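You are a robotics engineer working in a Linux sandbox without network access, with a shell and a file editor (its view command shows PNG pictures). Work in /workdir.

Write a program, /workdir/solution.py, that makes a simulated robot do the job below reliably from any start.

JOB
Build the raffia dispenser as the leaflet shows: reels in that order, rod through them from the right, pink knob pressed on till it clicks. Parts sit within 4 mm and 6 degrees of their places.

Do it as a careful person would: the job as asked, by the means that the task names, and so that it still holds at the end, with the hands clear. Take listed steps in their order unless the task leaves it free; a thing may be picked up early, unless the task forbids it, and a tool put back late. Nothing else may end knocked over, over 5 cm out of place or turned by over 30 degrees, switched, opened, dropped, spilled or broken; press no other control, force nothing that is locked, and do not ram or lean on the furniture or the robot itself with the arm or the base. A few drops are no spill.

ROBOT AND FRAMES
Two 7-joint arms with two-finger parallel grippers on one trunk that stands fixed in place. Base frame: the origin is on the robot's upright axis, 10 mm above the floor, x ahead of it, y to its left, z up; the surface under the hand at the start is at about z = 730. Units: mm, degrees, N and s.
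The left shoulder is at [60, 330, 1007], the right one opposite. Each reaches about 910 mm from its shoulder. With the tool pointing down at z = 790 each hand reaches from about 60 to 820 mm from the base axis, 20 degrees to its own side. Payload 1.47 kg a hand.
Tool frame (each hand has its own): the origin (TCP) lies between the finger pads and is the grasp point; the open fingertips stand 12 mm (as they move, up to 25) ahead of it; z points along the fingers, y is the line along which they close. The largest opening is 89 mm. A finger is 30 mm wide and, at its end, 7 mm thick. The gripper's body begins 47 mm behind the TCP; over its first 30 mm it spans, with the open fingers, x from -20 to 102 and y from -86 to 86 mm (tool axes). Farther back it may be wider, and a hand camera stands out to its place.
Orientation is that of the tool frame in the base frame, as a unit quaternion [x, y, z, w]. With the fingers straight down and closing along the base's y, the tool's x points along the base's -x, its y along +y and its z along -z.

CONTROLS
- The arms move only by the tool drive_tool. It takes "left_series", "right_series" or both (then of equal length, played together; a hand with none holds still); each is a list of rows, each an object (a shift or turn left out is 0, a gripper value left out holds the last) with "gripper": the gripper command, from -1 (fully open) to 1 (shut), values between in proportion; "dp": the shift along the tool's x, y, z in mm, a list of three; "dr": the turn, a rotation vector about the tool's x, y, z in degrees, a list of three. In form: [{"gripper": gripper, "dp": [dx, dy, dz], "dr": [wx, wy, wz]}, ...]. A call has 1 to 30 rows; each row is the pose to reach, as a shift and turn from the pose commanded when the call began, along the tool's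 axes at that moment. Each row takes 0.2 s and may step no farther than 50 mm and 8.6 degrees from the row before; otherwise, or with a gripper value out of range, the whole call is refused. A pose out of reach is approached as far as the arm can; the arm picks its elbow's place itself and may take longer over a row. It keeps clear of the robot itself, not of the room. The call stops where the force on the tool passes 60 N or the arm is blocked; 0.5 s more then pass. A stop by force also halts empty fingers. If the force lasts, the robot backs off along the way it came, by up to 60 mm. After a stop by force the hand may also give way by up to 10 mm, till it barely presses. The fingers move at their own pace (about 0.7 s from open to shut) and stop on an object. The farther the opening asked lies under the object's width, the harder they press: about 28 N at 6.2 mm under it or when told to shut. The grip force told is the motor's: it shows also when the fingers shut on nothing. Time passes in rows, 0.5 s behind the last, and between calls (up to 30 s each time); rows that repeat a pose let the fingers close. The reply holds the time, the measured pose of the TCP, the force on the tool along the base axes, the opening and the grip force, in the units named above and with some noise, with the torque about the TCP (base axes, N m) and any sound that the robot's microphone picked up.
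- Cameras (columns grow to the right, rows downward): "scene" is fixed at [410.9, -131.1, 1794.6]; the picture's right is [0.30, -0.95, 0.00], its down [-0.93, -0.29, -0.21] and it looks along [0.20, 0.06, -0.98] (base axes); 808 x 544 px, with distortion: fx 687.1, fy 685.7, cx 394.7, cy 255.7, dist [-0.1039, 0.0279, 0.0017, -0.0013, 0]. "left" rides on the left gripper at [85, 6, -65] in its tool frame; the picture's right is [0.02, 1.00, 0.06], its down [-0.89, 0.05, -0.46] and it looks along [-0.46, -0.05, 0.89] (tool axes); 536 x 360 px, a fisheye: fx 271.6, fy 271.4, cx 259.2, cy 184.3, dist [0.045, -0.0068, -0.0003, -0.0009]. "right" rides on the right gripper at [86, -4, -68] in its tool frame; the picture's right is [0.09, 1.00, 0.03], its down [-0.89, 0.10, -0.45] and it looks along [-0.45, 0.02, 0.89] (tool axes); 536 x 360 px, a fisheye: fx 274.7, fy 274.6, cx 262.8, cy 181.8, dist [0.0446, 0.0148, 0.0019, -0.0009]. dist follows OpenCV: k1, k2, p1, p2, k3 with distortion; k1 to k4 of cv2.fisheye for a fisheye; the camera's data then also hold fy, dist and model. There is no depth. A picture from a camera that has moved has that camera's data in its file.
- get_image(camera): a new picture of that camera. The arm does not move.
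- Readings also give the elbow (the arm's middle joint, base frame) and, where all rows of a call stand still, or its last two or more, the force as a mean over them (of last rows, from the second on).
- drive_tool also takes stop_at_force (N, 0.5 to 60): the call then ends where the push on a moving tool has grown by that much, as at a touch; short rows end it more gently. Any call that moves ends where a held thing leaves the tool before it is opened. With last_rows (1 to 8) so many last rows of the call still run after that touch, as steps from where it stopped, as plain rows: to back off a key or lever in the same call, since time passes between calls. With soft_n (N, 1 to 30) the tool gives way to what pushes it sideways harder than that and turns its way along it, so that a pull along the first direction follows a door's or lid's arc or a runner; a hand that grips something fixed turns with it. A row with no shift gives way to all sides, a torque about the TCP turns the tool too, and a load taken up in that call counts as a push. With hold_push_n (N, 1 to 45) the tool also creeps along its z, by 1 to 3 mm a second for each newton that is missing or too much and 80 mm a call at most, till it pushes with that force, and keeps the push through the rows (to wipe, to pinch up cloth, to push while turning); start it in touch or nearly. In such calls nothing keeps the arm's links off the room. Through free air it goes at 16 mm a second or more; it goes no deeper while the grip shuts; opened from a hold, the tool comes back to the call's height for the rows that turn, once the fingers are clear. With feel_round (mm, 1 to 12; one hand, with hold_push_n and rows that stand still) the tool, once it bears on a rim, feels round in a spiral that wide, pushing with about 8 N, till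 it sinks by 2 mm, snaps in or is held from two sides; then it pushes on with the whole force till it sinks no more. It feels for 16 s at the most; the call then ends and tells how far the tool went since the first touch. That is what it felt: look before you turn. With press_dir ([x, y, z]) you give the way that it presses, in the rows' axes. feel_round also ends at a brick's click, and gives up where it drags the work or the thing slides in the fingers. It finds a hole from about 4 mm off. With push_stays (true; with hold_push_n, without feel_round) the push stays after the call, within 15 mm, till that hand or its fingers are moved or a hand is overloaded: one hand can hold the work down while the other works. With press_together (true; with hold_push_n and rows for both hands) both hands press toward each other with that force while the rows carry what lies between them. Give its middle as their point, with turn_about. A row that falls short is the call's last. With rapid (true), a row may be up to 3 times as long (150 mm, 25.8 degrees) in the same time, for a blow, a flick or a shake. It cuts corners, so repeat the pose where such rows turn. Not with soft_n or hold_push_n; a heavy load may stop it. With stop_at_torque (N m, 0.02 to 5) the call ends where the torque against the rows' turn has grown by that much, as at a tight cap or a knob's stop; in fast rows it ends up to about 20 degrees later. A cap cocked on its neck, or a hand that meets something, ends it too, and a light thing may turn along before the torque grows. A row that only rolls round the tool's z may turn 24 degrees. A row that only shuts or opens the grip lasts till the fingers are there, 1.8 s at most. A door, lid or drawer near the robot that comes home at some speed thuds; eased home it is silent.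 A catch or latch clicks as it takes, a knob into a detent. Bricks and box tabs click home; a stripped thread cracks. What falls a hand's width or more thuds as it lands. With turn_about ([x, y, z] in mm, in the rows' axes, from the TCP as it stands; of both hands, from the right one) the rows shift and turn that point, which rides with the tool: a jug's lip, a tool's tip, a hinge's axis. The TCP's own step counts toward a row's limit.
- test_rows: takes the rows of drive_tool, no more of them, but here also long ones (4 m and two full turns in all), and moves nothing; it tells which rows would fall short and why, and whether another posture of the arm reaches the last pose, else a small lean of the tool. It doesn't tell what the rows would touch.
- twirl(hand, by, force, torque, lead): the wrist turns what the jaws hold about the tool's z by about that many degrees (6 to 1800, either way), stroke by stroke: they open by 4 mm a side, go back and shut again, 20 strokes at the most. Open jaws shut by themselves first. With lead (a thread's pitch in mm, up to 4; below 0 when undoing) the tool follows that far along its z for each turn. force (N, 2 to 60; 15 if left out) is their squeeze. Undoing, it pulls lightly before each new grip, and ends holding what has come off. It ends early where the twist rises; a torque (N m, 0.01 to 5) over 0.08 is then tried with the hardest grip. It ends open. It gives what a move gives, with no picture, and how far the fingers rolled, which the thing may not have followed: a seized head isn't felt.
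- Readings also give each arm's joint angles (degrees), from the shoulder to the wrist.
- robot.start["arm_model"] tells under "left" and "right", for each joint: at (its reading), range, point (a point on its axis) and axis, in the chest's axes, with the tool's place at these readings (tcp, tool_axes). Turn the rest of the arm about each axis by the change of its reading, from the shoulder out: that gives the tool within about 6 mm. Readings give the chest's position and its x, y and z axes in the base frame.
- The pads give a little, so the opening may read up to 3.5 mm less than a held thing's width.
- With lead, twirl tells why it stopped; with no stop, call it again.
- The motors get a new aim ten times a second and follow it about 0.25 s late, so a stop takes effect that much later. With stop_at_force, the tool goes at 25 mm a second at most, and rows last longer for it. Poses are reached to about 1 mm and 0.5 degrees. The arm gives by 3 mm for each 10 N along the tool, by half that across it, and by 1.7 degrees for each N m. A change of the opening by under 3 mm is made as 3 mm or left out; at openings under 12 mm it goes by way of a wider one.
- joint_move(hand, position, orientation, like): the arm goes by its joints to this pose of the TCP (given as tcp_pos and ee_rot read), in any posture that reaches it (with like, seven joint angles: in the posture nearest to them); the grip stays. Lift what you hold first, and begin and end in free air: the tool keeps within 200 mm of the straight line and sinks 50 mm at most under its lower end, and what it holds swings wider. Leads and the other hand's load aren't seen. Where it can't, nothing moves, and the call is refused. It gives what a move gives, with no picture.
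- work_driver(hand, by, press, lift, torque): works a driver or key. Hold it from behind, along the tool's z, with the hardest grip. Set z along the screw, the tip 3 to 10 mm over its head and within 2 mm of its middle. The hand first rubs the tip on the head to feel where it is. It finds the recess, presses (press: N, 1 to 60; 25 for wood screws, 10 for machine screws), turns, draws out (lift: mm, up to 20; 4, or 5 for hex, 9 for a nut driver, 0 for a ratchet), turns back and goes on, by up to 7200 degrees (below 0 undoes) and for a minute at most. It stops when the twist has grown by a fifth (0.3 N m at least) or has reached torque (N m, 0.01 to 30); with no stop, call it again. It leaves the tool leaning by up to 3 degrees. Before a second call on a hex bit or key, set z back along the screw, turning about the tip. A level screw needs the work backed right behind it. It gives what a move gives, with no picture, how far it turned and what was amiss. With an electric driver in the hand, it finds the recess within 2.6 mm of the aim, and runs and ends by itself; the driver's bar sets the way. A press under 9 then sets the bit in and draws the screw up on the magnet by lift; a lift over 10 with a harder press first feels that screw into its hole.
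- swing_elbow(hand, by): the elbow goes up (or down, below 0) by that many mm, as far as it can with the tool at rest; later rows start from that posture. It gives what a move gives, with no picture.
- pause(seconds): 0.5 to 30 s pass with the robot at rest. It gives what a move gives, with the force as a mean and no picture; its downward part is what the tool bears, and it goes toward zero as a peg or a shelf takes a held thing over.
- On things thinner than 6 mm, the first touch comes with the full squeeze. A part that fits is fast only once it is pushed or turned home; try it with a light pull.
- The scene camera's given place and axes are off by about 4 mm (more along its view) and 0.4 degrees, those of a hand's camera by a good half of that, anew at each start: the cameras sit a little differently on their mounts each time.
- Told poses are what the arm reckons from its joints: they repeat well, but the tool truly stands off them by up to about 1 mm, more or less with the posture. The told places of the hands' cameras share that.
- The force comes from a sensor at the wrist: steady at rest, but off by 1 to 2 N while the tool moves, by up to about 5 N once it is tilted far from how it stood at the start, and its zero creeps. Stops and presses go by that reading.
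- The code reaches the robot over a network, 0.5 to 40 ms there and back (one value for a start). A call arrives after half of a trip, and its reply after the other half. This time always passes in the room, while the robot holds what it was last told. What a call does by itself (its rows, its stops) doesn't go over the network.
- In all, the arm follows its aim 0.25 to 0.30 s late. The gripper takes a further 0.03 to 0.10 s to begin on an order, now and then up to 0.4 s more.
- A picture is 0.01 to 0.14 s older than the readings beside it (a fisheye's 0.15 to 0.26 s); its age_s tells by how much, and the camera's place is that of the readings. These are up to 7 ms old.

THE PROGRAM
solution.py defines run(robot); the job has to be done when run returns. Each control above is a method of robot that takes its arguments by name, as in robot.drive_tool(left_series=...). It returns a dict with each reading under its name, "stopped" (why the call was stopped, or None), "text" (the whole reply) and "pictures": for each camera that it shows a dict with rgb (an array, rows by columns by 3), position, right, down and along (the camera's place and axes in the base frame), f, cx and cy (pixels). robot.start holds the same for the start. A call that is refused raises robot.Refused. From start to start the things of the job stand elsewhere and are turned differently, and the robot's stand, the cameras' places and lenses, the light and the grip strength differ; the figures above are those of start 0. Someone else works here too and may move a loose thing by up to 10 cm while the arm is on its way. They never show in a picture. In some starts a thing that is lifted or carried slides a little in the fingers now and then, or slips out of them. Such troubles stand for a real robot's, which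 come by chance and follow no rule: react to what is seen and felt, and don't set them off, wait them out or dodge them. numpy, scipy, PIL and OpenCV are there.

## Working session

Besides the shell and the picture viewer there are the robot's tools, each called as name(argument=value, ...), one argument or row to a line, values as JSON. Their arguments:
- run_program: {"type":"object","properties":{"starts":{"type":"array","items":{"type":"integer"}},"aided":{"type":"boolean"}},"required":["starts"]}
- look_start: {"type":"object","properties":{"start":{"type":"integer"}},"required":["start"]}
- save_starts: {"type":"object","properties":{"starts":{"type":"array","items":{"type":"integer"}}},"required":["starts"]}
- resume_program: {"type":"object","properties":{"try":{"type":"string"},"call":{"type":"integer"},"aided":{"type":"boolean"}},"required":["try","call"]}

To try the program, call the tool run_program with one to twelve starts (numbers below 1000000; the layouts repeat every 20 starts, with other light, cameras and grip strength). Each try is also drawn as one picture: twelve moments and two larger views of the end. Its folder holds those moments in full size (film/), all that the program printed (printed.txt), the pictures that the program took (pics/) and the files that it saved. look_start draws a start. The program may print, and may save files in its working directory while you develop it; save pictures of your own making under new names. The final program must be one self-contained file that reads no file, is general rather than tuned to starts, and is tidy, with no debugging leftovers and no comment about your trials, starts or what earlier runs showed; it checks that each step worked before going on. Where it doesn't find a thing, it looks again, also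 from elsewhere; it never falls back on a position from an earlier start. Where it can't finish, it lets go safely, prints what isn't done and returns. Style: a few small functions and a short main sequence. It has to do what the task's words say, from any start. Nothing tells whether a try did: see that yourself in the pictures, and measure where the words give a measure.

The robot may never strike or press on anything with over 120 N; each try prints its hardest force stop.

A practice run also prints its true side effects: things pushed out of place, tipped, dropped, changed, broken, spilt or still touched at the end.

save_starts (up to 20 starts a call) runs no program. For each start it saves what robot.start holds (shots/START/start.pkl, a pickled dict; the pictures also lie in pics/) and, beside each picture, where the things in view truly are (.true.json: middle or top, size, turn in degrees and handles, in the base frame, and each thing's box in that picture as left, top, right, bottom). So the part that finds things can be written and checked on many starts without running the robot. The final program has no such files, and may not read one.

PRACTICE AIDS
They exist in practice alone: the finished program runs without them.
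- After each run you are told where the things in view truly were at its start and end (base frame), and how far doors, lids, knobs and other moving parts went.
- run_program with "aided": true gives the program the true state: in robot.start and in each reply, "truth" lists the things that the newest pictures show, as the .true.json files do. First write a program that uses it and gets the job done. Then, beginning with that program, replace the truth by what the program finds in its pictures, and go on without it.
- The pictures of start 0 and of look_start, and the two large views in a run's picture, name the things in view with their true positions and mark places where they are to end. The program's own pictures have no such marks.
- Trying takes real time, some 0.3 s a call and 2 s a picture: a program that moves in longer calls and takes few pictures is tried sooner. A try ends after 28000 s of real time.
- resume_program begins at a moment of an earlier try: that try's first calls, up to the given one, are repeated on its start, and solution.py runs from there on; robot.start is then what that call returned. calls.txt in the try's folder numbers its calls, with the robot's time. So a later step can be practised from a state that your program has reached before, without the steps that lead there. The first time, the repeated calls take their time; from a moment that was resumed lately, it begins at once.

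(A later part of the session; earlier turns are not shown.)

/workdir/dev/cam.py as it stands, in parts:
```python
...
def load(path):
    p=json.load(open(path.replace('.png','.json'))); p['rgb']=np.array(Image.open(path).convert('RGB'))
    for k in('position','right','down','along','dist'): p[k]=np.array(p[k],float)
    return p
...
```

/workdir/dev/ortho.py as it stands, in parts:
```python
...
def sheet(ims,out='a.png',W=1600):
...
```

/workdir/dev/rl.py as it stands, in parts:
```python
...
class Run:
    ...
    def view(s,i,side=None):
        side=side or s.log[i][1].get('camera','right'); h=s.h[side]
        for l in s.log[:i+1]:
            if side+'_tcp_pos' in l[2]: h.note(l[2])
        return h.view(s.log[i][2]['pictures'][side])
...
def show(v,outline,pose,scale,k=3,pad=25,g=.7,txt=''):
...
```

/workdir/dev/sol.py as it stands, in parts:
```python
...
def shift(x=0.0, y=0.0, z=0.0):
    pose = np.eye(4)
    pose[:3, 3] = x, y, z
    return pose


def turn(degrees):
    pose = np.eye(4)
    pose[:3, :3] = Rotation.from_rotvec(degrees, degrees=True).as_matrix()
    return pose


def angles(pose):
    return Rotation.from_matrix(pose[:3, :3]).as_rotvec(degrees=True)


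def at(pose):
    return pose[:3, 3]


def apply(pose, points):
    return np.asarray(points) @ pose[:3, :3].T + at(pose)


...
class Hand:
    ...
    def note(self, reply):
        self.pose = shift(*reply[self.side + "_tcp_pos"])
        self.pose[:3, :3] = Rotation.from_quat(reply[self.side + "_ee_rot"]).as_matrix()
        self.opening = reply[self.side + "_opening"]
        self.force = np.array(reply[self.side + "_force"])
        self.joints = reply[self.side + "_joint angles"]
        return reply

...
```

run_program(
  starts=[2],
  aided=true,
)

```text
start 2: the program crashed; ended at 0 s after 0 calls; force stops 0; side effects: none; picture: runs/007_start2/film.png
truly, at the start (base frame, mm): dispenser upright middle [526.0, 21.0, 787.0], turned -173.0 degrees; dispenser upright middle [518.0, 93.0, 787.0], turned -173.0 degrees; red raffia reel middle [357.0, 50.0, 776.0], turned -54.0 degrees; yellow raffia reel middle [371.0, -65.0, 776.0], turned -55.0 degrees; green raffia reel middle [344.0, 165.0, 776.0], turned -53.0 degrees; blue raffia reel middle [364.0, -7.0, 776.0], turned -54.0 degrees; purple raffia reel middle [351.0, 108.0, 776.0], turned -53.0 degrees; dispenser rod middle [414.0, -442.0, 766.0], turned -38.0 degrees; end knob middle [377.0, -120.0, 761.0], turned -85.0 degrees; dispenser base middle [505.0, -176.0, 765.0], turned -83.0 degrees; raffia dispenser project board middle [467.0, -180.0, 751.0], turned -83.0 degrees; raffia dispenser leaflet middle [749.0, -176.0, 871.0], turned -80.0 degrees; yellow t-shirt middle [543.0, 389.0, 773.0], its own corners (two of the hem, then the upper outer ends) [[486.0, 357.0, 739.0], [531.0, 410.0, 739.0], [649.0, 390.0, 739.0], [572.0, 353.0, 739.0]], the middle of its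 top edge [561.0, 369.0, 815.0], 17% lying open
truly, at the end (base frame, mm): dispenser upright middle [526.0, 21.0, 787.0], turned -173.0 degrees; dispenser upright middle [518.0, 93.0, 787.0], turned -173.0 degrees; red raffia reel middle [357.0, 50.0, 776.0], turned -54.0 degrees; yellow raffia reel middle [371.0, -65.0, 776.0], turned -55.0 degrees; green raffia reel middle [344.0, 165.0, 776.0], turned -53.0 degrees; blue raffia reel middle [364.0, -7.0, 776.0], turned -54.0 degrees; purple raffia reel middle [351.0, 108.0, 776.0], turned -53.0 degrees; dispenser rod middle [414.0, -442.0, 766.0], turned -38.0 degrees; end knob middle [377.0, -120.0, 761.0], turned -85.0 degrees; dispenser base middle [505.0, -176.0, 765.0], turned -83.0 degrees; raffia dispenser project board middle [467.0, -180.0, 751.0], turned -83.0 degrees; raffia dispenser leaflet middle [749.0, -176.0, 871.0], turned -80.0 degrees; yellow t-shirt middle [543.0, 389.0, 773.0], its own corners (two of the hem, then the upper outer ends) [[486.0, 357.0, 739.0], [531.0, 410.0, 739.0], [649.0, 390.0, 739.0], [572.0, 353.0, 739.0]], the middle of its top edge [561.0, 369.0, 815.0], 17% lying open
Traceback (most recent call last):
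  File "solution.py", line 4, in <module>
    from wrap import Log
  File "/workdir/dev/wrap.py", line 17
    ex=' | '.join(l for l in r['text'].split('\n') if not l.startswith(KNOWN))
IndentationError: unexpected indent
```

```bash
cd /workdir && cat > dev/wrap.py <<'E'
import numpy as np, pickle, time
np.set_printoptions(precision=2,suppress=True,linewidth=200)
KNOWN=('clock','left_','right_','chest','left joints','right joints','taken')
class Log:
    def __init__(s,robot):
        s._r=robot; s.start=robot.start; s.Refused=robot.Refused; s.n=0; s.log=[('start',{},robot.start)]; s.last=robot.start
    def __getattr__(s,name):
        f=getattr(s._r,name)
        def g(**k):
            try: r=f(**k)
            except s.Refused as e:
                print('  REFUSED',name,e); s.log.append((name,k,str(e))); raise
            s.n+=1; s.log.append((name,k,r)); s.last=r
            if name=='get_image': print(f'  #{s.n} pic {k["camera"]}'); return r
            if name=='pause' and 'heard' not in r['text'] and 'sound' not in r['text']: return r
            hs=[h for h in('left','right') if h+'_series' in k or k.get('hand')==h or name=='pause']
            ex=' | '.join(l for l in r['text'].split('\n') if not l.startswith(KNOWN))
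            print(f'  #{s.n} {name[:5]} t{r.get("clock")}',*[f"{h[0]} {r[h+'_tcp_pos']} F{r[h+'_force']} o{r[h+'_opening']} g{r[h+'_gripper_force']} j{[round(v) for v in r[h+'_joint angles']]}".replace(', ',',') for h in hs if h+'_force' in r],ex)
            return r
        return g
    def save(s): pickle.dump(s.log,open('log.pkl','wb'))
E
python3 -c "import sys; sys.path.insert(0,'dev'); import wrap, sol"
```

```text
(no output)
```

run_program(
  starts=[2],
  aided=true,
)

```text
start 2: the program crashed; ended at 269 s after 200 calls; force stops 0; side effects: rr rod is still touched; rr blue does not stay where it was left; rr purple does not stay where it was left; rr green does not stay where it was left; picture: runs/008_start2/film.png
truly, at the start (base frame, mm): dispenser upright middle [526.0, 21.0, 787.0], turned -173.0 degrees; dispenser upright middle [518.0, 93.0, 787.0], turned -173.0 degrees; red raffia reel middle [357.0, 50.0, 776.0], turned -54.0 degrees; yellow raffia reel middle [371.0, -65.0, 776.0], turned -55.0 degrees; green raffia reel middle [344.0, 165.0, 776.0], turned -53.0 degrees; blue raffia reel middle [364.0, -7.0, 776.0], turned -54.0 degrees; purple raffia reel middle [351.0, 108.0, 776.0], turned -53.0 degrees; dispenser rod middle [414.0, -442.0, 766.0], turned -38.0 degrees; end knob middle [377.0, -120.0, 761.0], turned -85.0 degrees; dispenser base middle [505.0, -176.0, 765.0], turned -83.0 degrees; raffia dispenser project board middle [467.0, -180.0, 751.0], turned -83.0 degrees; raffia dispenser leaflet middle [749.0, -176.0, 871.0], turned -80.0 degrees; yellow t-shirt middle [543.0, 389.0, 773.0], its own corners (two of the hem, then the upper outer ends) [[486.0, 357.0, 739.0], [531.0, 410.0, 739.0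], [649.0, 390.0, 739.0], [572.0, 353.0, 739.0]], the middle of its top edge [561.0, 369.0, 815.0], 17% lying open
truly, at the end (base frame, mm): dispenser upright middle [515.0, -249.0, 801.0], turned -173.0 degrees; dispenser upright middle [495.0, -89.0, 788.0], turned -173.0 degrees; red raffia reel middle [500.0, -132.0, 801.0], turned 86.0 degrees; yellow raffia reel middle [513.0, -215.0, 806.0], turned 91.0 degrees; green raffia reel middle [504.0, -163.0, 806.0], turned -83.0 degrees; blue raffia reel middle [509.0, -220.0, 846.0], turned -12.0 degrees; purple raffia reel middle [508.0, -195.0, 842.0], turned -83.0 degrees; dispenser rod middle [527.0, -357.0, 801.0], turned -114.0 degrees; end knob middle [378.0, -120.0, 761.0], turned -138.0 degrees; dispenser base middle [505.0, -173.0, 772.0], turned -83.0 degrees; raffia dispenser project board middle [467.0, -180.0, 751.0], turned -83.0 degrees; raffia dispenser leaflet middle [749.0, -176.0, 871.0], turned -80.0 degrees; yellow t-shirt middle [543.0, 389.0, 773.0], its own corners (two of the hem, then the upper outer ends) [[486.0, 357.0, 739.0], [531.0, 410.0, 739.0], [649.0, 390.0, 739.0], [572.0, 353.0, 739.0]], the middle of its top edge [561.0, 369.0, 815.0], 17% lying open
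2] 
  #178 drive t240.5 r [509.4,-210.7,881.7] F[0.2,-0.4,-0.6] o66.0 g0.1 j[-34,8,50,125,-8,50,-76] 
  #179 drive t241.3 r [510.4,-211.2,887.0] F[0.7,-0.2,-0.4] o66.0 g0.0 j[-34,8,50,125,-8,50,-76] 
  #180 drive t244.2 r [455.7,6.6,944.9] F[0.4,-0.7,-0.8] o88.8 g0.1 j[-17,22,65,107,-22,65,-130] 
  #182 pic right
  #183 drive t249.2 r [462.6,-381.6,944.6] F[0.1,-0.4,-0.9] o88.8 g0.0 j[-16,-11,8,132,2,58,-175] 
  #185 pic right
  spot rod [-126.02 -284.7     4.52] 0.95 [ 20. 217.]
  #186 drive t253.3 r [415.5,-447.3,882.7] F[0.5,-0.5,-0.5] o46.5 g0.1 j[-25,-11,7,144,2,48,-116] 
  #188 pic right
close rod [-125.46 -284.9     4.14] [ 0.    0.   -0.23] 0.92
  #189 drive t256.3 r [426.2,-541.8,827.7] F[0.7,-0.5,-0.5] o46.5 g0.2 j[-30,4,0,138,0,38,-126] 
  #190 drive t258.2 r [426.0,-541.5,792.1] F[0.6,-0.5,-0.7] o46.5 g0.0 j[-30,9,0,139,-1,32,-126] 
  #191 drive t259.4 r [426.1,-542.1,781.9] F[0.7,-0.5,-0.8] o46.5 g0.0 j[-31,11,0,139,0,30,-127] 
  #192 drive t260.6 r [426.2,-542.1,782.0] F[0.2,-0.6,-0.8] o21.1 g27.4 j[-31,11,0,139,0,30,-127] 
  #193 drive t262.0 r [426.7,-542.2,800.3] F[0.5,-0.3,-0.8] o21.1 g27.8 j[-31,8,0,138,0,33,-127] 
  #195 pic right
held rod [ 0.22 -1.79  1.61] [ 1.65  0.   -0.1 ] 0.9
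held rod [ 0.19 -1.38  1.2 ] [ 1.11 -0.   -0.06] 0.91
  #196 drive t264.6 r [425.9,-541.9,813.5] F[0.2,-0.8,-0.6] o21.1 g27.7 j[-31,6,0,138,0,36,-127] 
  #197 drive t266.5 r [539.5,-465.2,813.1] F[0.2,-2.1,-0.7] o21.1 g27.8 j[-21,18,5,121,-2,41,-111] 
  #199 pic right
held rod [ 0.11 -1.5   0.53] [ 0.77 -0.    0.  ] 0.91
held rod [ 0.12 -1.15  0.8 ] [ 0.71 -0.    0.03] 0.89
  #200 drive t269.3 r [538.5,-457.4,808.6] F[1.0,-7.3,-0.6] o21.1 g27.6 j[-20,18,5,122,-2,40,-110] 
Traceback (most recent call last):
  File "solution.py", line 8, in run
    R,L,site=sol.run(robot)
             ~~~~~~~^^^^^^^
  File "/workdir/dev/sol.py", line 608, in run
    thread_rod(right, site)
    ~~~~~~~~~~^^^^^^^^^^^^^
  File "/workdir/dev/sol.py", line 580, in thread_rod
    hand.move(target @ shift(y=-203 * site.scale) @ grip, 5)
    ~~~~~~~~~^^^^^^^^^^^^^^^^^^^^^^^^^^^^^^^^^^^^^^^^^^^^^^^
  File "/workdir/dev/sol.py", line 392, in move
    raise Failure("the %s hand did not get where it should" % self.side)
sol.Failure: the right hand did not get where it should
```

```bash
cd /workdir && cut -c1-200 runs/008_start2/printed.txt | sed -n 10,150p | sed 's/ j\[.*\] / /'
```

```text
site [ 504.97 -175.5   761.05] [0.   0.   6.59] 0.9658278388458135 0.8282967032967034
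  #14 drive t28.9 r [523.4,-92.1,886.8] F[0.1,0.1,0.0] o88.8 g0.0 
  #15 drive t30.9 r [456.9,-14.8,944.0] F[-0.1,-0.1,-0.1] o88.8 g0.1 
  #17 pic right
  spot upright [-124.82  137.59   32.05] 0.39 [49. 25.]
  spot upright [-145.03 -167.87   32.  ] 0.0 [17. 93.]
  spot upright [ 37.28 189.78  31.99] 0.74 [77. 24.]
  spot upright [ 44.49 274.57  31.95] 0.88 [91. 36.]
  #18 drive t33.9 r [525.4,-33.8,884.6] F[0.2,-0.4,0.0] o34.0 g0.1 
  #20 pic right
close upright [ 44.93 200.02  31.54] [0.   0.   0.09] 0.91
  #21 drive t36.6 r [525.5,21.5,869.5] F[0.0,-0.3,0.2] o34.0 g0.2 
  #22 drive t37.8 r [525.6,21.3,835.4] F[0.2,-0.1,-0.2] o34.0 g0.0 
  #23 drive t39.0 r [526.1,21.6,825.1] F[0.1,0.1,-0.3] o34.0 g0.1 
  #24 drive t40.1 r [526.1,21.6,825.0] F[-0.1,0.3,-0.3] o9.6 g27.7 
  #25 drive t41.5 r [526.2,21.5,843.3] F[0.3,0.1,-0.5] o9.6 g28.3 
  #27 pic right
held upright [2.31 0.05 2.14] [ 0.   13.64 -0.02] 0.91
held upright [ 0.66  0.09 -0.22] [-0.21  1.35  0.03] 0.9
  #28 drive t44.5 r [525.6,21.5,913.3] F[0.5,0.0,-0.1] o9.6 g28.3 
  #29 drive t47.5 r [514.8,-257.7,911.6] F[0.3,-0.1,0.1] o9.6 g28.2 
  #30 drive t48.4 r [514.3,-258.0,847.6] F[0.4,-0.1,0.0] o9.6 g27.5 
  #32 pic right
follow [-0.09 -0.26  0.  ] [0.   0.   0.03] 0.8709677419354839
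held upright [-1.21  0.19 -3.55] [-0.11 -7.44 -0.12] 0.94
held upright [ 0.19  0.21 -0.74] [-0.14  0.01 -0.03] 0.98
  #33 drive t51.0 r [514.8,-258.3,841.6] F[0.2,0.1,-0.2] o9.6 g28.1 
  #34 drive t53.0 r [515.3,-258.2,825.1] F[-2.1,-1.6,7.5] o9.6 g28.1 
left to go 0.2843120252135765
  #35 drive t54.4 r [515.2,-258.2,825.2] F[0.0,-0.5,0.1] o29.7 g0.1 
  #36 drive t55.3 r [514.5,-258.1,882.5] F[0.2,0.1,0.1] o29.7 g0.1 
  #37 drive t56.1 r [514.2,-258.1,886.2] F[0.1,0.2,-0.3] o29.7 g0.0 
  #38 drive t58.9 r [458.6,-16.8,944.1] F[0.3,-0.1,0.1] o88.8 g0.0 
  #40 pic right
  spot upright [-124.62  137.7    32.05] 0.45 [48. 25.]
  spot upright [-145.55 -167.14   32.  ] 0.0 [17. 92.]
  spot upright [ 37.04 188.33  31.92] 0.52 [56. 25.]
  spot upright [ 44.84 274.88  31.92] 0.91 [90. 36.]
  #41 drive t61.8 r [524.6,-34.8,885.1] F[0.6,0.1,-0.1] o34.0 g0.0 
  #43 pic right
close upright [ 41.44 185.64  31.88] [ 0.   0.  -1.5] 0.29
  #44 drive t64.7 r [522.9,47.6,884.9] F[0.4,-0.2,0.0] o34.0 g0.1 
  #46 pic right
close upright [ 45.29 275.14  31.73] [0.   0.   0.16] 0.89
  #47 drive t67.3 r [518.6,92.3,869.7] F[0.2,-0.1,0.0] o34.0 g0.1 
  #48 drive t69.3 r [517.9,93.6,834.6] F[0.3,-0.1,0.2] o34.0 g0.0 
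  #49 drive t70.4 r [517.9,93.5,825.4] F[0.4,-0.2,-0.2] o34.0 g0.1 
  #50 drive t71.8 r [517.9,93.4,825.2] F[0.5,0.0,0.0] o9.6 g27.7 
  #51 drive t73.2 r [518.0,93.5,843.6] F[0.3,-0.1,-0.3] o9.6 g27.8 
  #53 pic right
held upright [ 1.91 -0.02 -1.55] [0.01 4.94 0.01] 1.0
held upright [ 0.75  0.07 -2.41] [-0.14 -0.17  0.05] 0.98
  #54 drive t76.3 r [517.9,93.5,913.5] F[0.5,-0.1,0.2] o9.6 g28.2 
  #55 drive t78.7 r [494.4,-93.0,912.4] F[0.5,-0.2,-0.2] o9.6 g27.9 
  #56 drive t79.7 r [495.3,-92.6,848.4] F[0.4,0.1,-0.3] o9.6 g28.1 
  #58 pic right
follow [0.26 0.25 0.  ] [0.   0.   0.02] 0.7235772357723578
held upright [ 1.75  0.08 -1.62] [-0.09  4.98  0.01] 0.92
held upright [-0.28  0.22  0.1 ] [-0.18  0.86 -0.03] 0.9
  #59 drive t82.2 r [495.2,-92.9,842.2] F[0.5,-0.4,0.0] o9.6 g27.6 
  #60 drive t84.2 r [495.8,-92.5,825.1] F[-1.4,-2.8,7.4] o9.6 g27.8 
left to go 0.2775293832014752
  #61 drive t85.6 r [495.7,-92.5,825.1] F[0.4,-0.6,-0.3] o29.7 g0.1 
  #62 drive t86.6 r [495.3,-92.9,881.6] F[0.4,-0.2,-0.1] o29.7 g0.1 
  #63 drive t87.4 r [495.2,-93.3,886.8] F[0.7,-0.1,0.0] o29.7 g0.0 
  #64 drive t89.3 r [457.1,-15.9,944.4] F[0.6,-0.1,0.2] o88.8 g0.1 
  #66 pic right
  spot reel [-124.42  249.73   14.31] 0.57 [49. 24.]
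  #67 drive t94.1 r [361.6,23.3,853.4] F[0.8,0.0,0.0] o77.9 g0.1 
  #69 pic right
close reel [-124.24  249.84   14.89] [ 0.    0.   -0.34] 0.68
  #70 drive t96.4 r [359.0,48.6,833.6] F[1.0,-0.3,0.2] o77.9 g0.1 
  #71 drive t98.4 r [358.1,49.2,798.8] F[0.6,-0.1,0.0] o77.9 g0.1 
  #72 drive t99.5 r [357.8,48.7,789.2] F[0.4,0.0,0.1] o77.9 g0.0 
  #73 drive t101.3 r [357.9,49.4,789.6] F[-1.1,-1.2,1.0] o52.1 g27.9 
  #74 drive t102.6 r [358.0,49.2,807.5] F[0.3,-0.3,-0.4] o52.1 g27.1 
  #76 pic right
held reel [ 0.21 -0.52 -0.98] [ 2.28 -0.    0.04] 0.65
held reel [ 0.23 -0.29 -0.76] [1.73 0.   0.04] 0.63
  #77 drive t105.6 r [358.1,48.5,874.7] F[0.5,0.0,-0.5] o52.1 g27.6 
  #78 drive t108.2 r [498.2,-118.7,875.0] F[0.4,-0.3,0.0] o52.1 g27.7 
  #80 pic right
follow [0.04 3.24 0.  ] [ 0.  0. -0.] 0.5892857142857143
held reel [ 0.22 -0.49 -1.3 ] [1.38 0.   0.05] 0.68
held reel [ 0.25 -0.24 -1.03] [ 0.97 -0.    0.05] 0.64
  #81 drive t110.8 r [498.2,-114.3,865.7] F[0.5,-0.3,0.1] o52.1 g27.5 
  #82 drive t114.0 r [498.1,-113.5,822.3] F[0.3,-0.4,0.7] o52.1 g27.9 stopped in row 14 (right hand): the force on the tool changed by as much as was asked; the commanded p
left to go 16.285844715560113
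  #83 drive t115.0 r [497.6,-114.3,822.2] F[0.4,-0.2,0.0] o66.0 g0.0 
  #84 drive t116.0 r [498.0,-115.5,881.2] F[0.6,-0.4,-0.1] o66.0 g0.0 
  #85 drive t116.8 r [498.3,-114.8,887.1] F[0.2,-0.1,0.1] o66.0 g0.0 
  #86 drive t119.8 r [457.2,-12.6,944.7] F[0.2,-0.4,-0.1] o88.8 g0.0 
  #88 pic right
  spot reel [-125.15  126.36   14.38] 0.73 [49. 22.]
  #89 drive t124.3 r [373.7,-91.2,853.4] F[0.4,-0.4,0.0] o77.9 g0.1 
  #91 pic right
close reel [-124.52  126.84   15.19] [ 0.    0.   -0.03] 0.67
  #92 drive t126.7 r [371.7,-65.8,834.2] F[0.2,-0.1,-0.1] o77.9 g0.0 
  #93 drive t127.8 r [371.8,-66.0,799.4] F[0.0,-0.2,-0.2] o77.9 g0.1 
  #94 drive t129.0 r [371.6,-65.9,789.1] F[0.2,-0.1,0.2] o77.9 g0.0 
  #95 drive t130.7 r [371.1,-65.9,789.3] F[0.4,-0.4,0.0] o52.1 g27.3 
  #96 drive t132.1 r [371.1,-65.7,806.7] F[0.2,-0.5,-0.4] o52.1 g28.4 
  #98 pic right
held reel [ 0.19 -0.64 -0.7 ] [ 0.7   0.   -0.07] 0.74
held reel [ 0.2  -0.55 -0.6 ] [ 0.61 -0.   -0.08] 0.74
  #99 drive t135.2 r [371.6,-65.8,875.4] F[0.5,0.0,-0.3] o52.1 g27.8 
  #100 drive t137.2 r [501.4,-144.8,875.0] F[0.4,-0.4,-0.1] o52.1 g27.1 
  #102 pic right
follow [ 0.25 -1.49  0.  ] [ 0.    0.   -0.03] 0.5892857142857143
held reel [ 0.18 -0.74 -0.89] [ 0.9   0.   -0.04] 0.72
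held reel [ 0.18 -0.67 -0.8 ] [ 0.8  -0.   -0.04] 0.72
  #103 drive t139.8 r [501.5,-144.9,865.4] F[0.4,0.0,-0.4] o52.1 g27.8 
  #104 drive t141.7 r [501.6,-144.5,849.2] F[0.4,-0.1,-0.4] o52.1 g27.5 stopped in row 7 (right hand): the force on the tool changed by as much as was asked; the commanded 
left to go 43.422211274000254
  #105 drive t142.6 r [501.6,-144.5,849.2] F[0.3,-0.2,-0.6] o66.0 g0.1 
  #106 drive t143.4 r [501.0,-145.2,881.3] F[0.1,-0.5,0.0] o66.0 g0.1 
  #107 drive t144.2 r [501.3,-144.8,887.0] F[0.2,-0.4,-0.4] o66.0 g0.0 
  #108 drive t147.2 r [458.3,-14.5,944.4] F[0.0,-0.3,-0.2] o88.8 g0.0 
  #110 pic right
  spot reel [-125.14  366.9    14.21] 0.66 [49. 30.]
  #111 drive t151.7 r [348.3,137.8,852.2] F[0.6,-0.4,-0.8] o77.9 g0.0 
  #113 pic right
close reel [-124.83  368.09   14.81] [0.   0.   0.04] 0.52
  #114 drive t154.1 r [345.3,164.2,833.5] F[0.2,-0.8,0.0] o77.9 g0.0 
  #115 drive t155.2 r [343.8,164.8,799.3] F[0.3,-0.3,-0.2] o77.9 g0.0 
  #116 drive t156.6 r [344.3,164.6,788.9] F[0.5,-0.3,-0.3] o77.9 g0.1 
  #117 drive t158.1 r [344.2,164.6,789.1] F[0.3,-0.8,-0.2] o52.1 g27.7 
  #118 drive t159.5 r [344.7,164.6,807.0] F[0.4,-0.4,-0.5] o52.1 g27.9 
  #120 pic right
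held reel [ 0.24 -0.7  -0.46] [ 0.79  0.   -0.03] 0.74
held reel [ 0.25 -0.59 -0.33] [ 0.65  0.   -0.03] 0.73
  #121 drive t162.4 r [344.9,164.5,875.5] F[0.7,-0.6,-0.6] o52.1 g27.9 
  #122 drive t166.2 r [505.5,-174.8,874.2] F[-0.1,-0.5,-0.7] o52.1 g27.9 
  #124 pic right
follow [0.05 6.03 0.  ] [ 0.    0.   -0.07] 0.6339285714285714
held reel [ 0.15 -1.06 -1.01] [ 1.32  0.   -0.01] 0.76
held reel [ 0.19 -0.84 -0.75] [ 1.03  0.   -0.02] 0.74
  #125 drive t169.0 r [504.9,-168.2,864.9] F[0.2,-0.5,-0.2] o52.1 g28.2 
  #126 drive t171.1 r [504.2,-166.6,844.9] F[0.2,0.6,1.5] o52.1 g27.5 stopped in row 8 (right hand): the force on the tool changed by as much as was asked; the commanded po
left to go 39.16569034395165
  #127 drive t172.0 r [504.2,-168.6,844.4] F[0.4,-0.3,-0.2] o66.0 g0.1 
```

View /workdir/runs/008_start2/film.png

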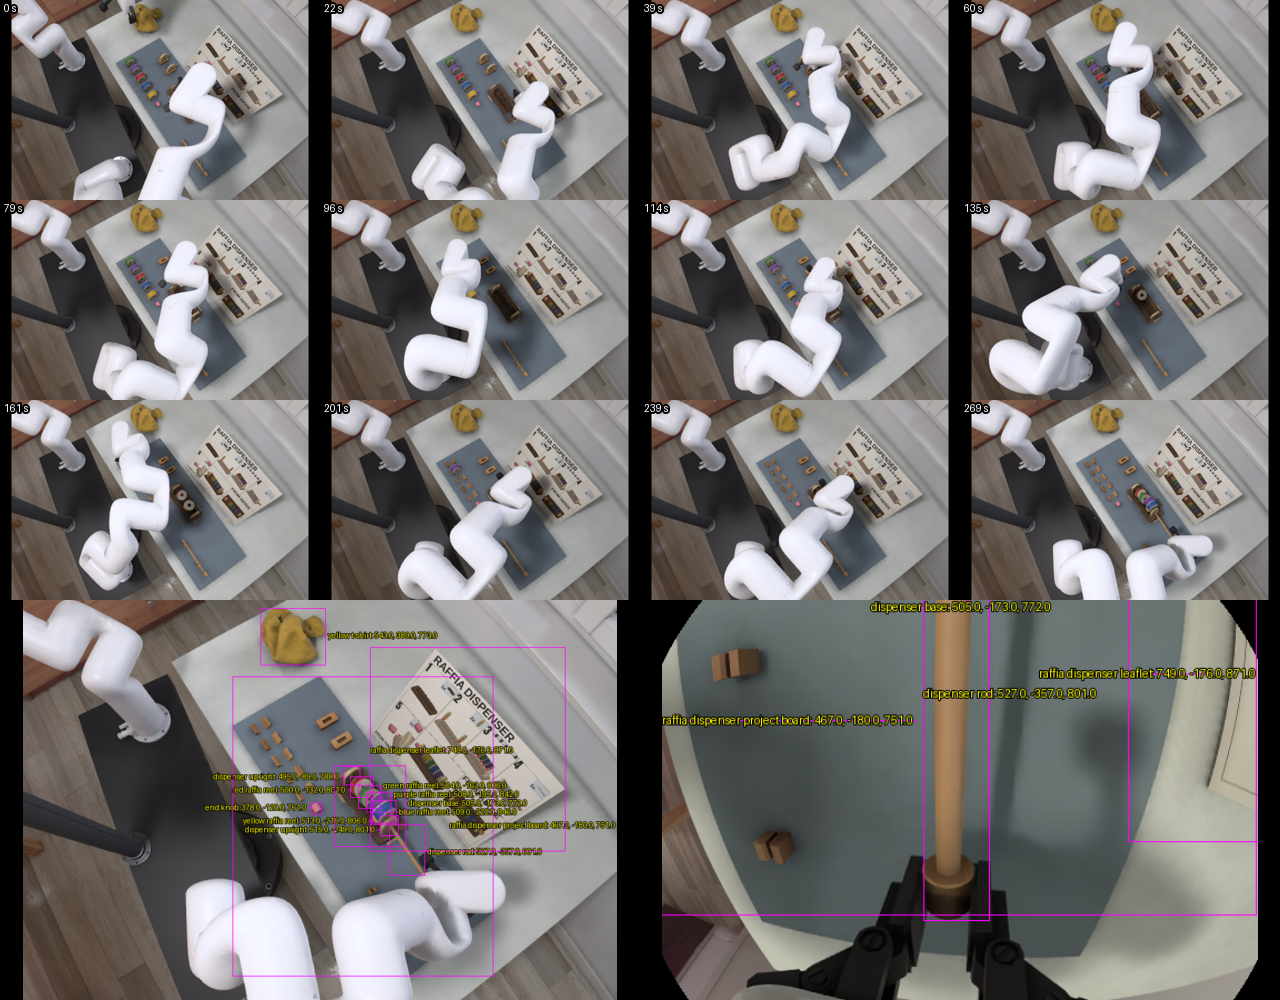

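```bash
cd /workdir/dev && cat > t2.py <<'E'
from rl import *
r=Run(8)
P=shift(504.97,-175.5,761.05)@turn(6.59*Z); s=.9658
ims=[show(r.view(i),base_outline,P,s,k=2,pad=120,txt=str(i)) for i in (32,58,80,66)]
sheet(ims)
# commanded pose tracking
aim=None
h=r.h['right']
for i,(n,k,rep) in enumerate(r.log):
    if 'right_tcp_pos' not in rep: continue
    before=h.pose; h.note(rep)
    if n=='joint_move' and k['hand']=='right':
        aim=shift(*k['position']); aim[:3,:3]=Rotation.from_quat(k['orientation']).as_matrix()
    if n=='drive_tool':
        row=k['right_series'][-1]; aim=aim@shift(*row['dp'])@turn(row['dr'])
        if 'commanded pose' in rep['text']: aim=h.pose; print('reset')
    if aim is not None and i<130: print(i,n[:5],at(h.pose)-at(aim),angles(h.pose@inv(aim)))
E
python3 t2.py
```

```text
2 joint [-0.22 -0.15  0.4 ] [-0.06  0.03 -0.01]
3 pause [-0.22  0.15  0.2 ] [-0.07  0.03  0.1 ]
5 drive [-0.35 -0.39 -0.7 ] [-0.01  0.23 -0.06]
6 pause [-0.45 -0.29 -0.4 ] [-0.01  0.11 -0.06]
8 drive [ 0.26  0.03 -0.4 ] [ 0.22  0.2  -0.05]
9 pause [-0.04  0.03 -0.5 ] [-0.01  0.19 -0.16]
11 drive [ 0.7  -0.47  0.09] [ 0.06  0.23 -0.17]
12 pause [ 0.7  -0.47 -0.01] [ 0.06  0.23 -0.17]
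14 drive [ 0.2  -1.11  0.18] [ 0.18  0.24 -0.17]
15 drive [ 0.18  0.4  -0.16] [-0.11 -0.06  0.07]
16 pause [ 0.38  0.2  -0.26] [-0.11 -0.06  0.07]
18 drive [-0.52 -0.23 -0.61] [-0.2   0.09 -0.17]
19 pause [-0.12  0.17 -0.61] [-0.2   0.09 -0.17]
21 drive [-0.29 -0.13 -0.55] [-0.15 -0.02  0.22]
22 drive [-0.37 -0.34  0.23] [-0.19 -0.06  0.1 ]
23 drive [ 0.02 -0.09  0.11] [-0.23  0.01 -0.1 ]
24 drive [ 0.02 -0.09  0.01] [-0.23  0.01 -0.1 ]
25 drive [ 0.13 -0.16  0.31] [-0.23  0.01 -0.1 ]
26 pause [ 0.13 -0.06  0.01] [-0.23  0.01 -0.1 ]
28 drive [-0.46  0.03  0.5 ] [-0.23  0.01 -0.1 ]
29 drive [-0.07  0.39 -0.17] [0.04 0.14 0.14]
30 drive [-0.53  0.11 -0.57] [0.11 0.3  0.09]
31 pause [-0.43  0.11 -0.27] [0.12 0.18 0.09]
33 drive [-0.11  0.1   0.02] [0.19 0.26 0.08]
34 drive [0.44 0.24 3.45] [-0.07  0.06  0.09]
35 drive [0.34 0.24 3.55] [-0.06 -0.06  0.09]
36 drive [-0.17  0.3   0.89] [-0.05 -0.17  0.09]
37 drive [-0.46  0.3   0.01] [-0.06 -0.06  0.09]
38 drive [ 0.84 -0.67 -0.21] [-0.   -0.21  0.1 ]
39 pause [ 0.84 -0.57 -0.21] [-0.   -0.21  0.1 ]
41 drive [0.18 0.83 0.02] [-0.02  0.18  0.44]
42 pause [ 0.88 -0.87 -0.68] [-0.01 -0.05  0.22]
44 drive [-0.02 -0.43 -0.23] [-0.02  0.14 -0.09]
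45 pause [ 0.38 -0.93 -0.23] [-0.01  0.02 -0.2 ]
47 drive [ 0.6  -0.95 -0.37] [-0.02  0.18  0.1 ]
48 drive [ 0.13  0.03 -0.58] [-0.02  0.1   0.09]
49 drive [0.17 0.04 0.07] [-0.02  0.1   0.09]
50 drive [ 0.17 -0.06 -0.13] [-0.02  0.1   0.09]
51 drive [0.3  0.05 0.27] [-0.02  0.1   0.09]
52 pause [ 0.2   0.05 -0.03] [-0.02  0.1   0.09]
54 drive [0.32 0.07 0.58] [0.1  0.11 0.09]
55 drive [-0.35  0.08 -0.32] [0.02 0.1  0.12]
56 drive [ 0.12  0.56 -0.46] [0.13 0.11 0.02]
57 pause [ 0.22  0.26 -0.16] [ 0.13  0.11 -0.09]
59 drive [-0.2   0.17  0.2 ] [ 0.17  0.11 -0.02]
60 drive [0.23 0.6  3.22] [-0.02  0.1  -0.06]
61 drive [0.13 0.6  3.22] [-0.02  0.1  -0.06]
62 drive [-0.15  0.1  -0.23] [-0.01 -0.01 -0.06]
63 drive [-0.25 -0.31  0.08] [-0.02  0.1  -0.06]
64 drive [-0.26 -0.22 -0.1 ] [ 0.16 -0.03  0.  ]
65 pause [-0.26 -0.22 -0.  ] [ 0.16 -0.03  0.  ]
67 drive [ 0.38 -0.58  0.15] [-0.02  0.28 -0.27]
68 pause [ 0.38 -0.58  0.15] [-0.02  0.28 -0.11]
70 drive [ 0.82 -0.4  -0.17] [-0.04  0.2  -0.07]
71 drive [ 0.09  0.12 -0.08] [-0.05 -0.1   0.01]
72 drive [-0.27 -0.26  0.28] [-0.08 -0.18  0.05]
73 drive [-0.17  0.44  0.68] [-0.16 -0.11  0.05]
74 drive [-0.05  0.24  0.58] [-0.16 -0.11  0.05]
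75 pause [-0.15  0.34  0.38] [-0.08 -0.02  0.05]
77 drive [ 0.06 -0.39 -0.07] [-0.16 -0.11  0.05]
78 drive [-0.19 -0.52  0.49] [-0.17 -0.12 -0.24]
79 pause [-0.39 -0.22  0.39] [-0.17 -0.12 -0.24]
81 drive [0.37 0.04 0.14] [-0.11 -0.17 -0.02]
reset
82 drive [0. 0. 0.] [-0. -0.  0.]
83 drive [-0.5 -0.8 -0.1] [-0. -0. -0.]
84 drive [-0.1  -2.   -0.57] [ 0.   -0.   -0.16]
85 drive [ 0.2 -1.3  0.3] [ 0.   -0.   -0.16]
86 drive [ 0.35 -0.89  0.12] [-0.02  0.34 -0.07]
87 pause [ 0.55 -1.19 -0.08] [ 0.09  0.35 -0.3 ]
89 drive [-0.02 -0.6   0.16] [ 0.22  0.37 -0.34]
90 pause [ 0.08 -0.3   0.36] [ 0.22  0.37 -0.02]
92 drive [ 0.31 -0.5   0.2 ] [ 0.14  0.45 -0.12]
93 drive [ 0.35 -0.59  0.4 ] [ 0.03  0.03 -0.11]
94 drive [ 0.26 -0.49  0.16] [ 0.08  0.04 -0.09]
95 drive [-0.24 -0.49  0.36] [ 0.08  0.04 -0.09]
96 drive [-0.17 -0.31 -0.24] [ 0.08  0.04 -0.09]
97 pause [-0.17 -0.31  0.56] [ 0.08  0.04 -0.09]
99 drive [ 0.5  -0.49  0.53] [ 0.08  0.04 -0.09]
100 drive [-0.04 -1.21 -0.07] [ 0.08 -0.05 -0.1 ]
101 pause [-0.04 -1.21 -0.17] [ 0.08 -0.05 -0.1 ]
103 drive [-0.17 -0.82 -0.47] [ 0.45  0.37 -0.11]
reset
104 drive [0. 0. 0.] [ 0.  0. -0.]
105 drive [0. 0. 0.] [ 0. -0. -0.]
106 drive [-0.6  -0.7  -0.47] [-0.32 -0.02  0.  ]
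107 drive [-0.3  -0.29  0.24] [-0.24 -0.09  0.  ]
108 drive [ 0.46 -0.66 -0.55] [-0.37 -0.16 -0.06]
109 pause [ 0.16 -0.36 -0.45] [-0.37 -0.16 -0.18]
111 drive [ 1.   -0.88 -2.27] [-0.49  0.31 -0.26]
112 pause [ 0.1  -0.28 -1.47] [-0.23  0.08 -0.1 ]
114 drive [ 0.99 -0.69 -2.05] [-0.48  0.04 -0.09]
115 drive [-0.36 -0.28 -1.36] [-0.44 -0.04 -0.  ]
116 drive [-0.19 -0.32 -1.61] [-0.31 -0.06 -0.06]
117 drive [-0.29 -0.32 -1.41] [-0.46 -0.23 -0.06]
118 drive [ 0.22 -0.19 -1.51] [-0.38 -0.14 -0.06]
119 pause [ 0.22 -0.19 -1.61] [-0.38 -0.14 -0.06]
121 drive [ 0.38  0.17 -1.08] [-0.38 -0.14 -0.06]
122 drive [0.01 0.23 0.29] [-0.38 -0.23 -0.02]
123 pause [0.01 0.23 0.29] [-0.38 -0.23 -0.02]
125 drive [ 0.42 -0.17 -0.08] [0.22 0.05 0.05]
reset
126 drive [0. 0. 0.] [-0.  0.  0.]
127 drive [ 0.  -2.  -0.5] [-0. -0. -0.]
128 drive [ 0.   -2.2   0.13] [ 0.01 -0.16  0.  ]
129 drive [ 0.1  -1.5  -0.36] [-0.  0. -0.]
reset
reset
```

View /workdir/dev/a.png

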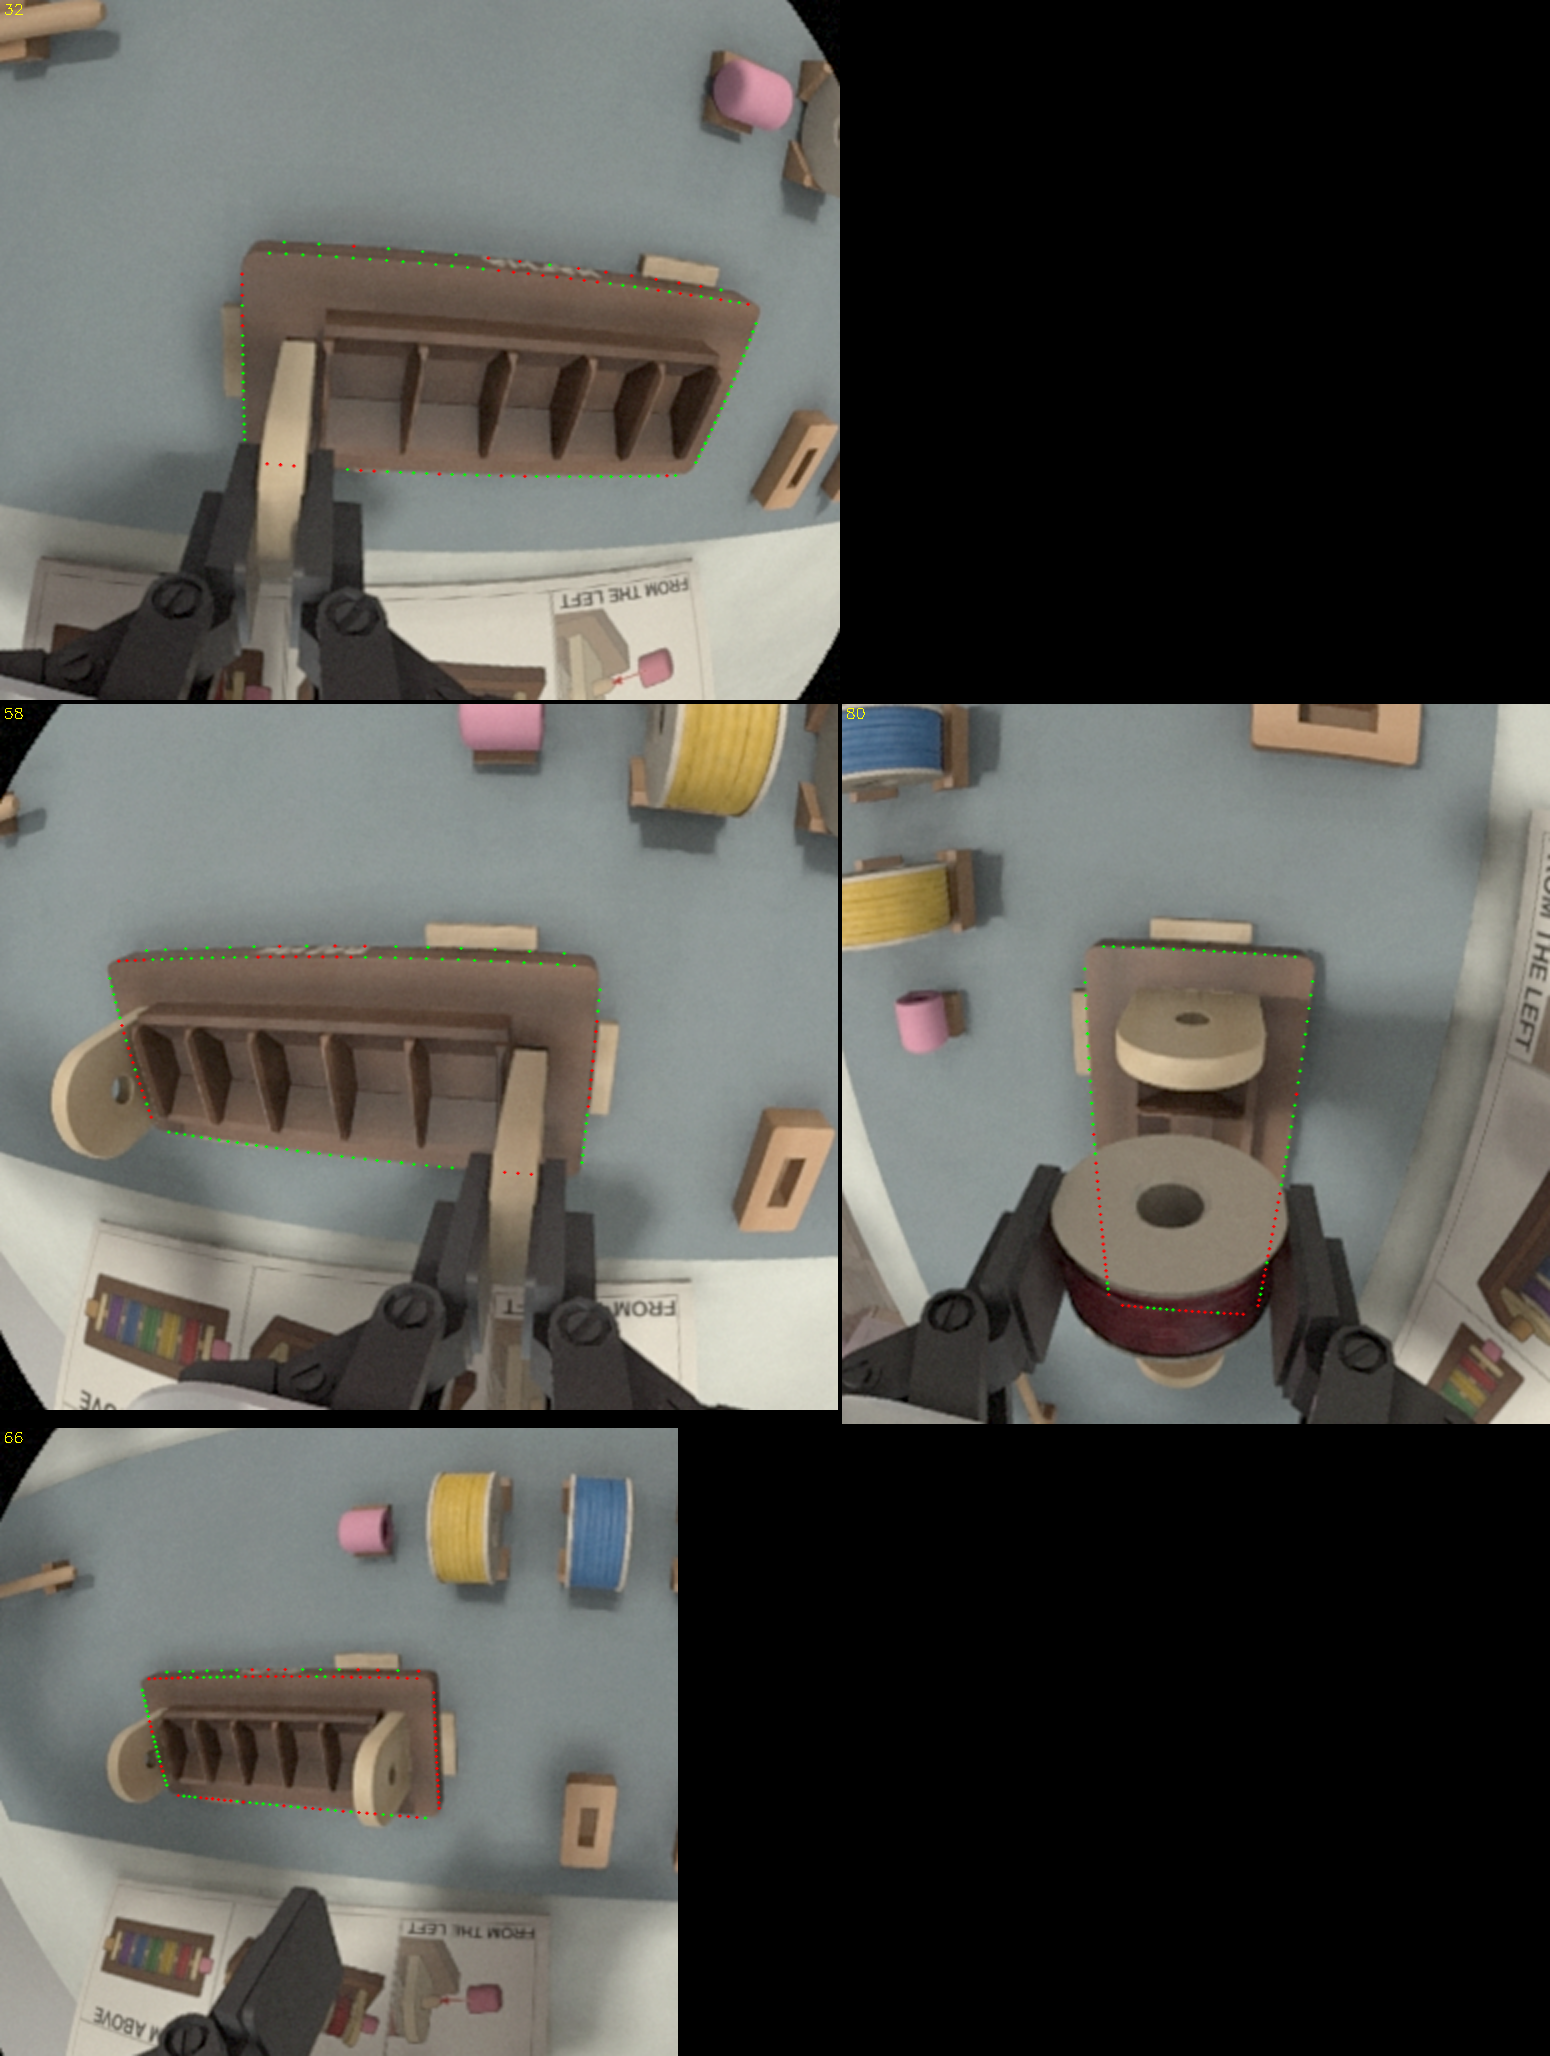

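```bash
cd /workdir/dev && cat > t2.py <<'E'
from rl import *
r=Run(8)
v=r.view(4)
cv2.imwrite('a.png',cv2.resize(v.rgb[::-1,::-1,::-1],None,fx=2,fy=2,interpolation=cv2.INTER_CUBIC))
import json
for s in range(20):
    t=json.load(open(f'/workdir/shots/{s}/pics/000_scene.true.json'))
    t=t if isinstance(t,list) else t.get('things',t)
    if s==0: print([x for x in t if 'leaflet' in x['name']])
    d={x['name']:x for x in t}
    b=d['dispenser base']; l=d['raffia dispenser leaflet']
    k=[k for k in b if 'turn' in k][0]
    P=shift(*b['middle'])@turn(((b[k]%180)-90)*Z)
    print(s,b['middle'],(b[k]%180)-90,apply(inv(P),l['middle']),l[k]-b[k],l['size'])
E
python3 t2.py
```

```text
[][ WARN:0@0.478] global loadsave.cpp:1063 imwrite_ Unsupported depth image for selected encoder is fallbacked to CV_8U.
Traceback (most recent call last):
  File "/workdir/dev/t2.py", line 11, in <module>
    b=d['dispenser base']; l=d['raffia dispenser leaflet']
                             ~^^^^^^^^^^^^^^^^^^^^^^^^^^^^
KeyError: 'raffia dispenser leaflet'
```

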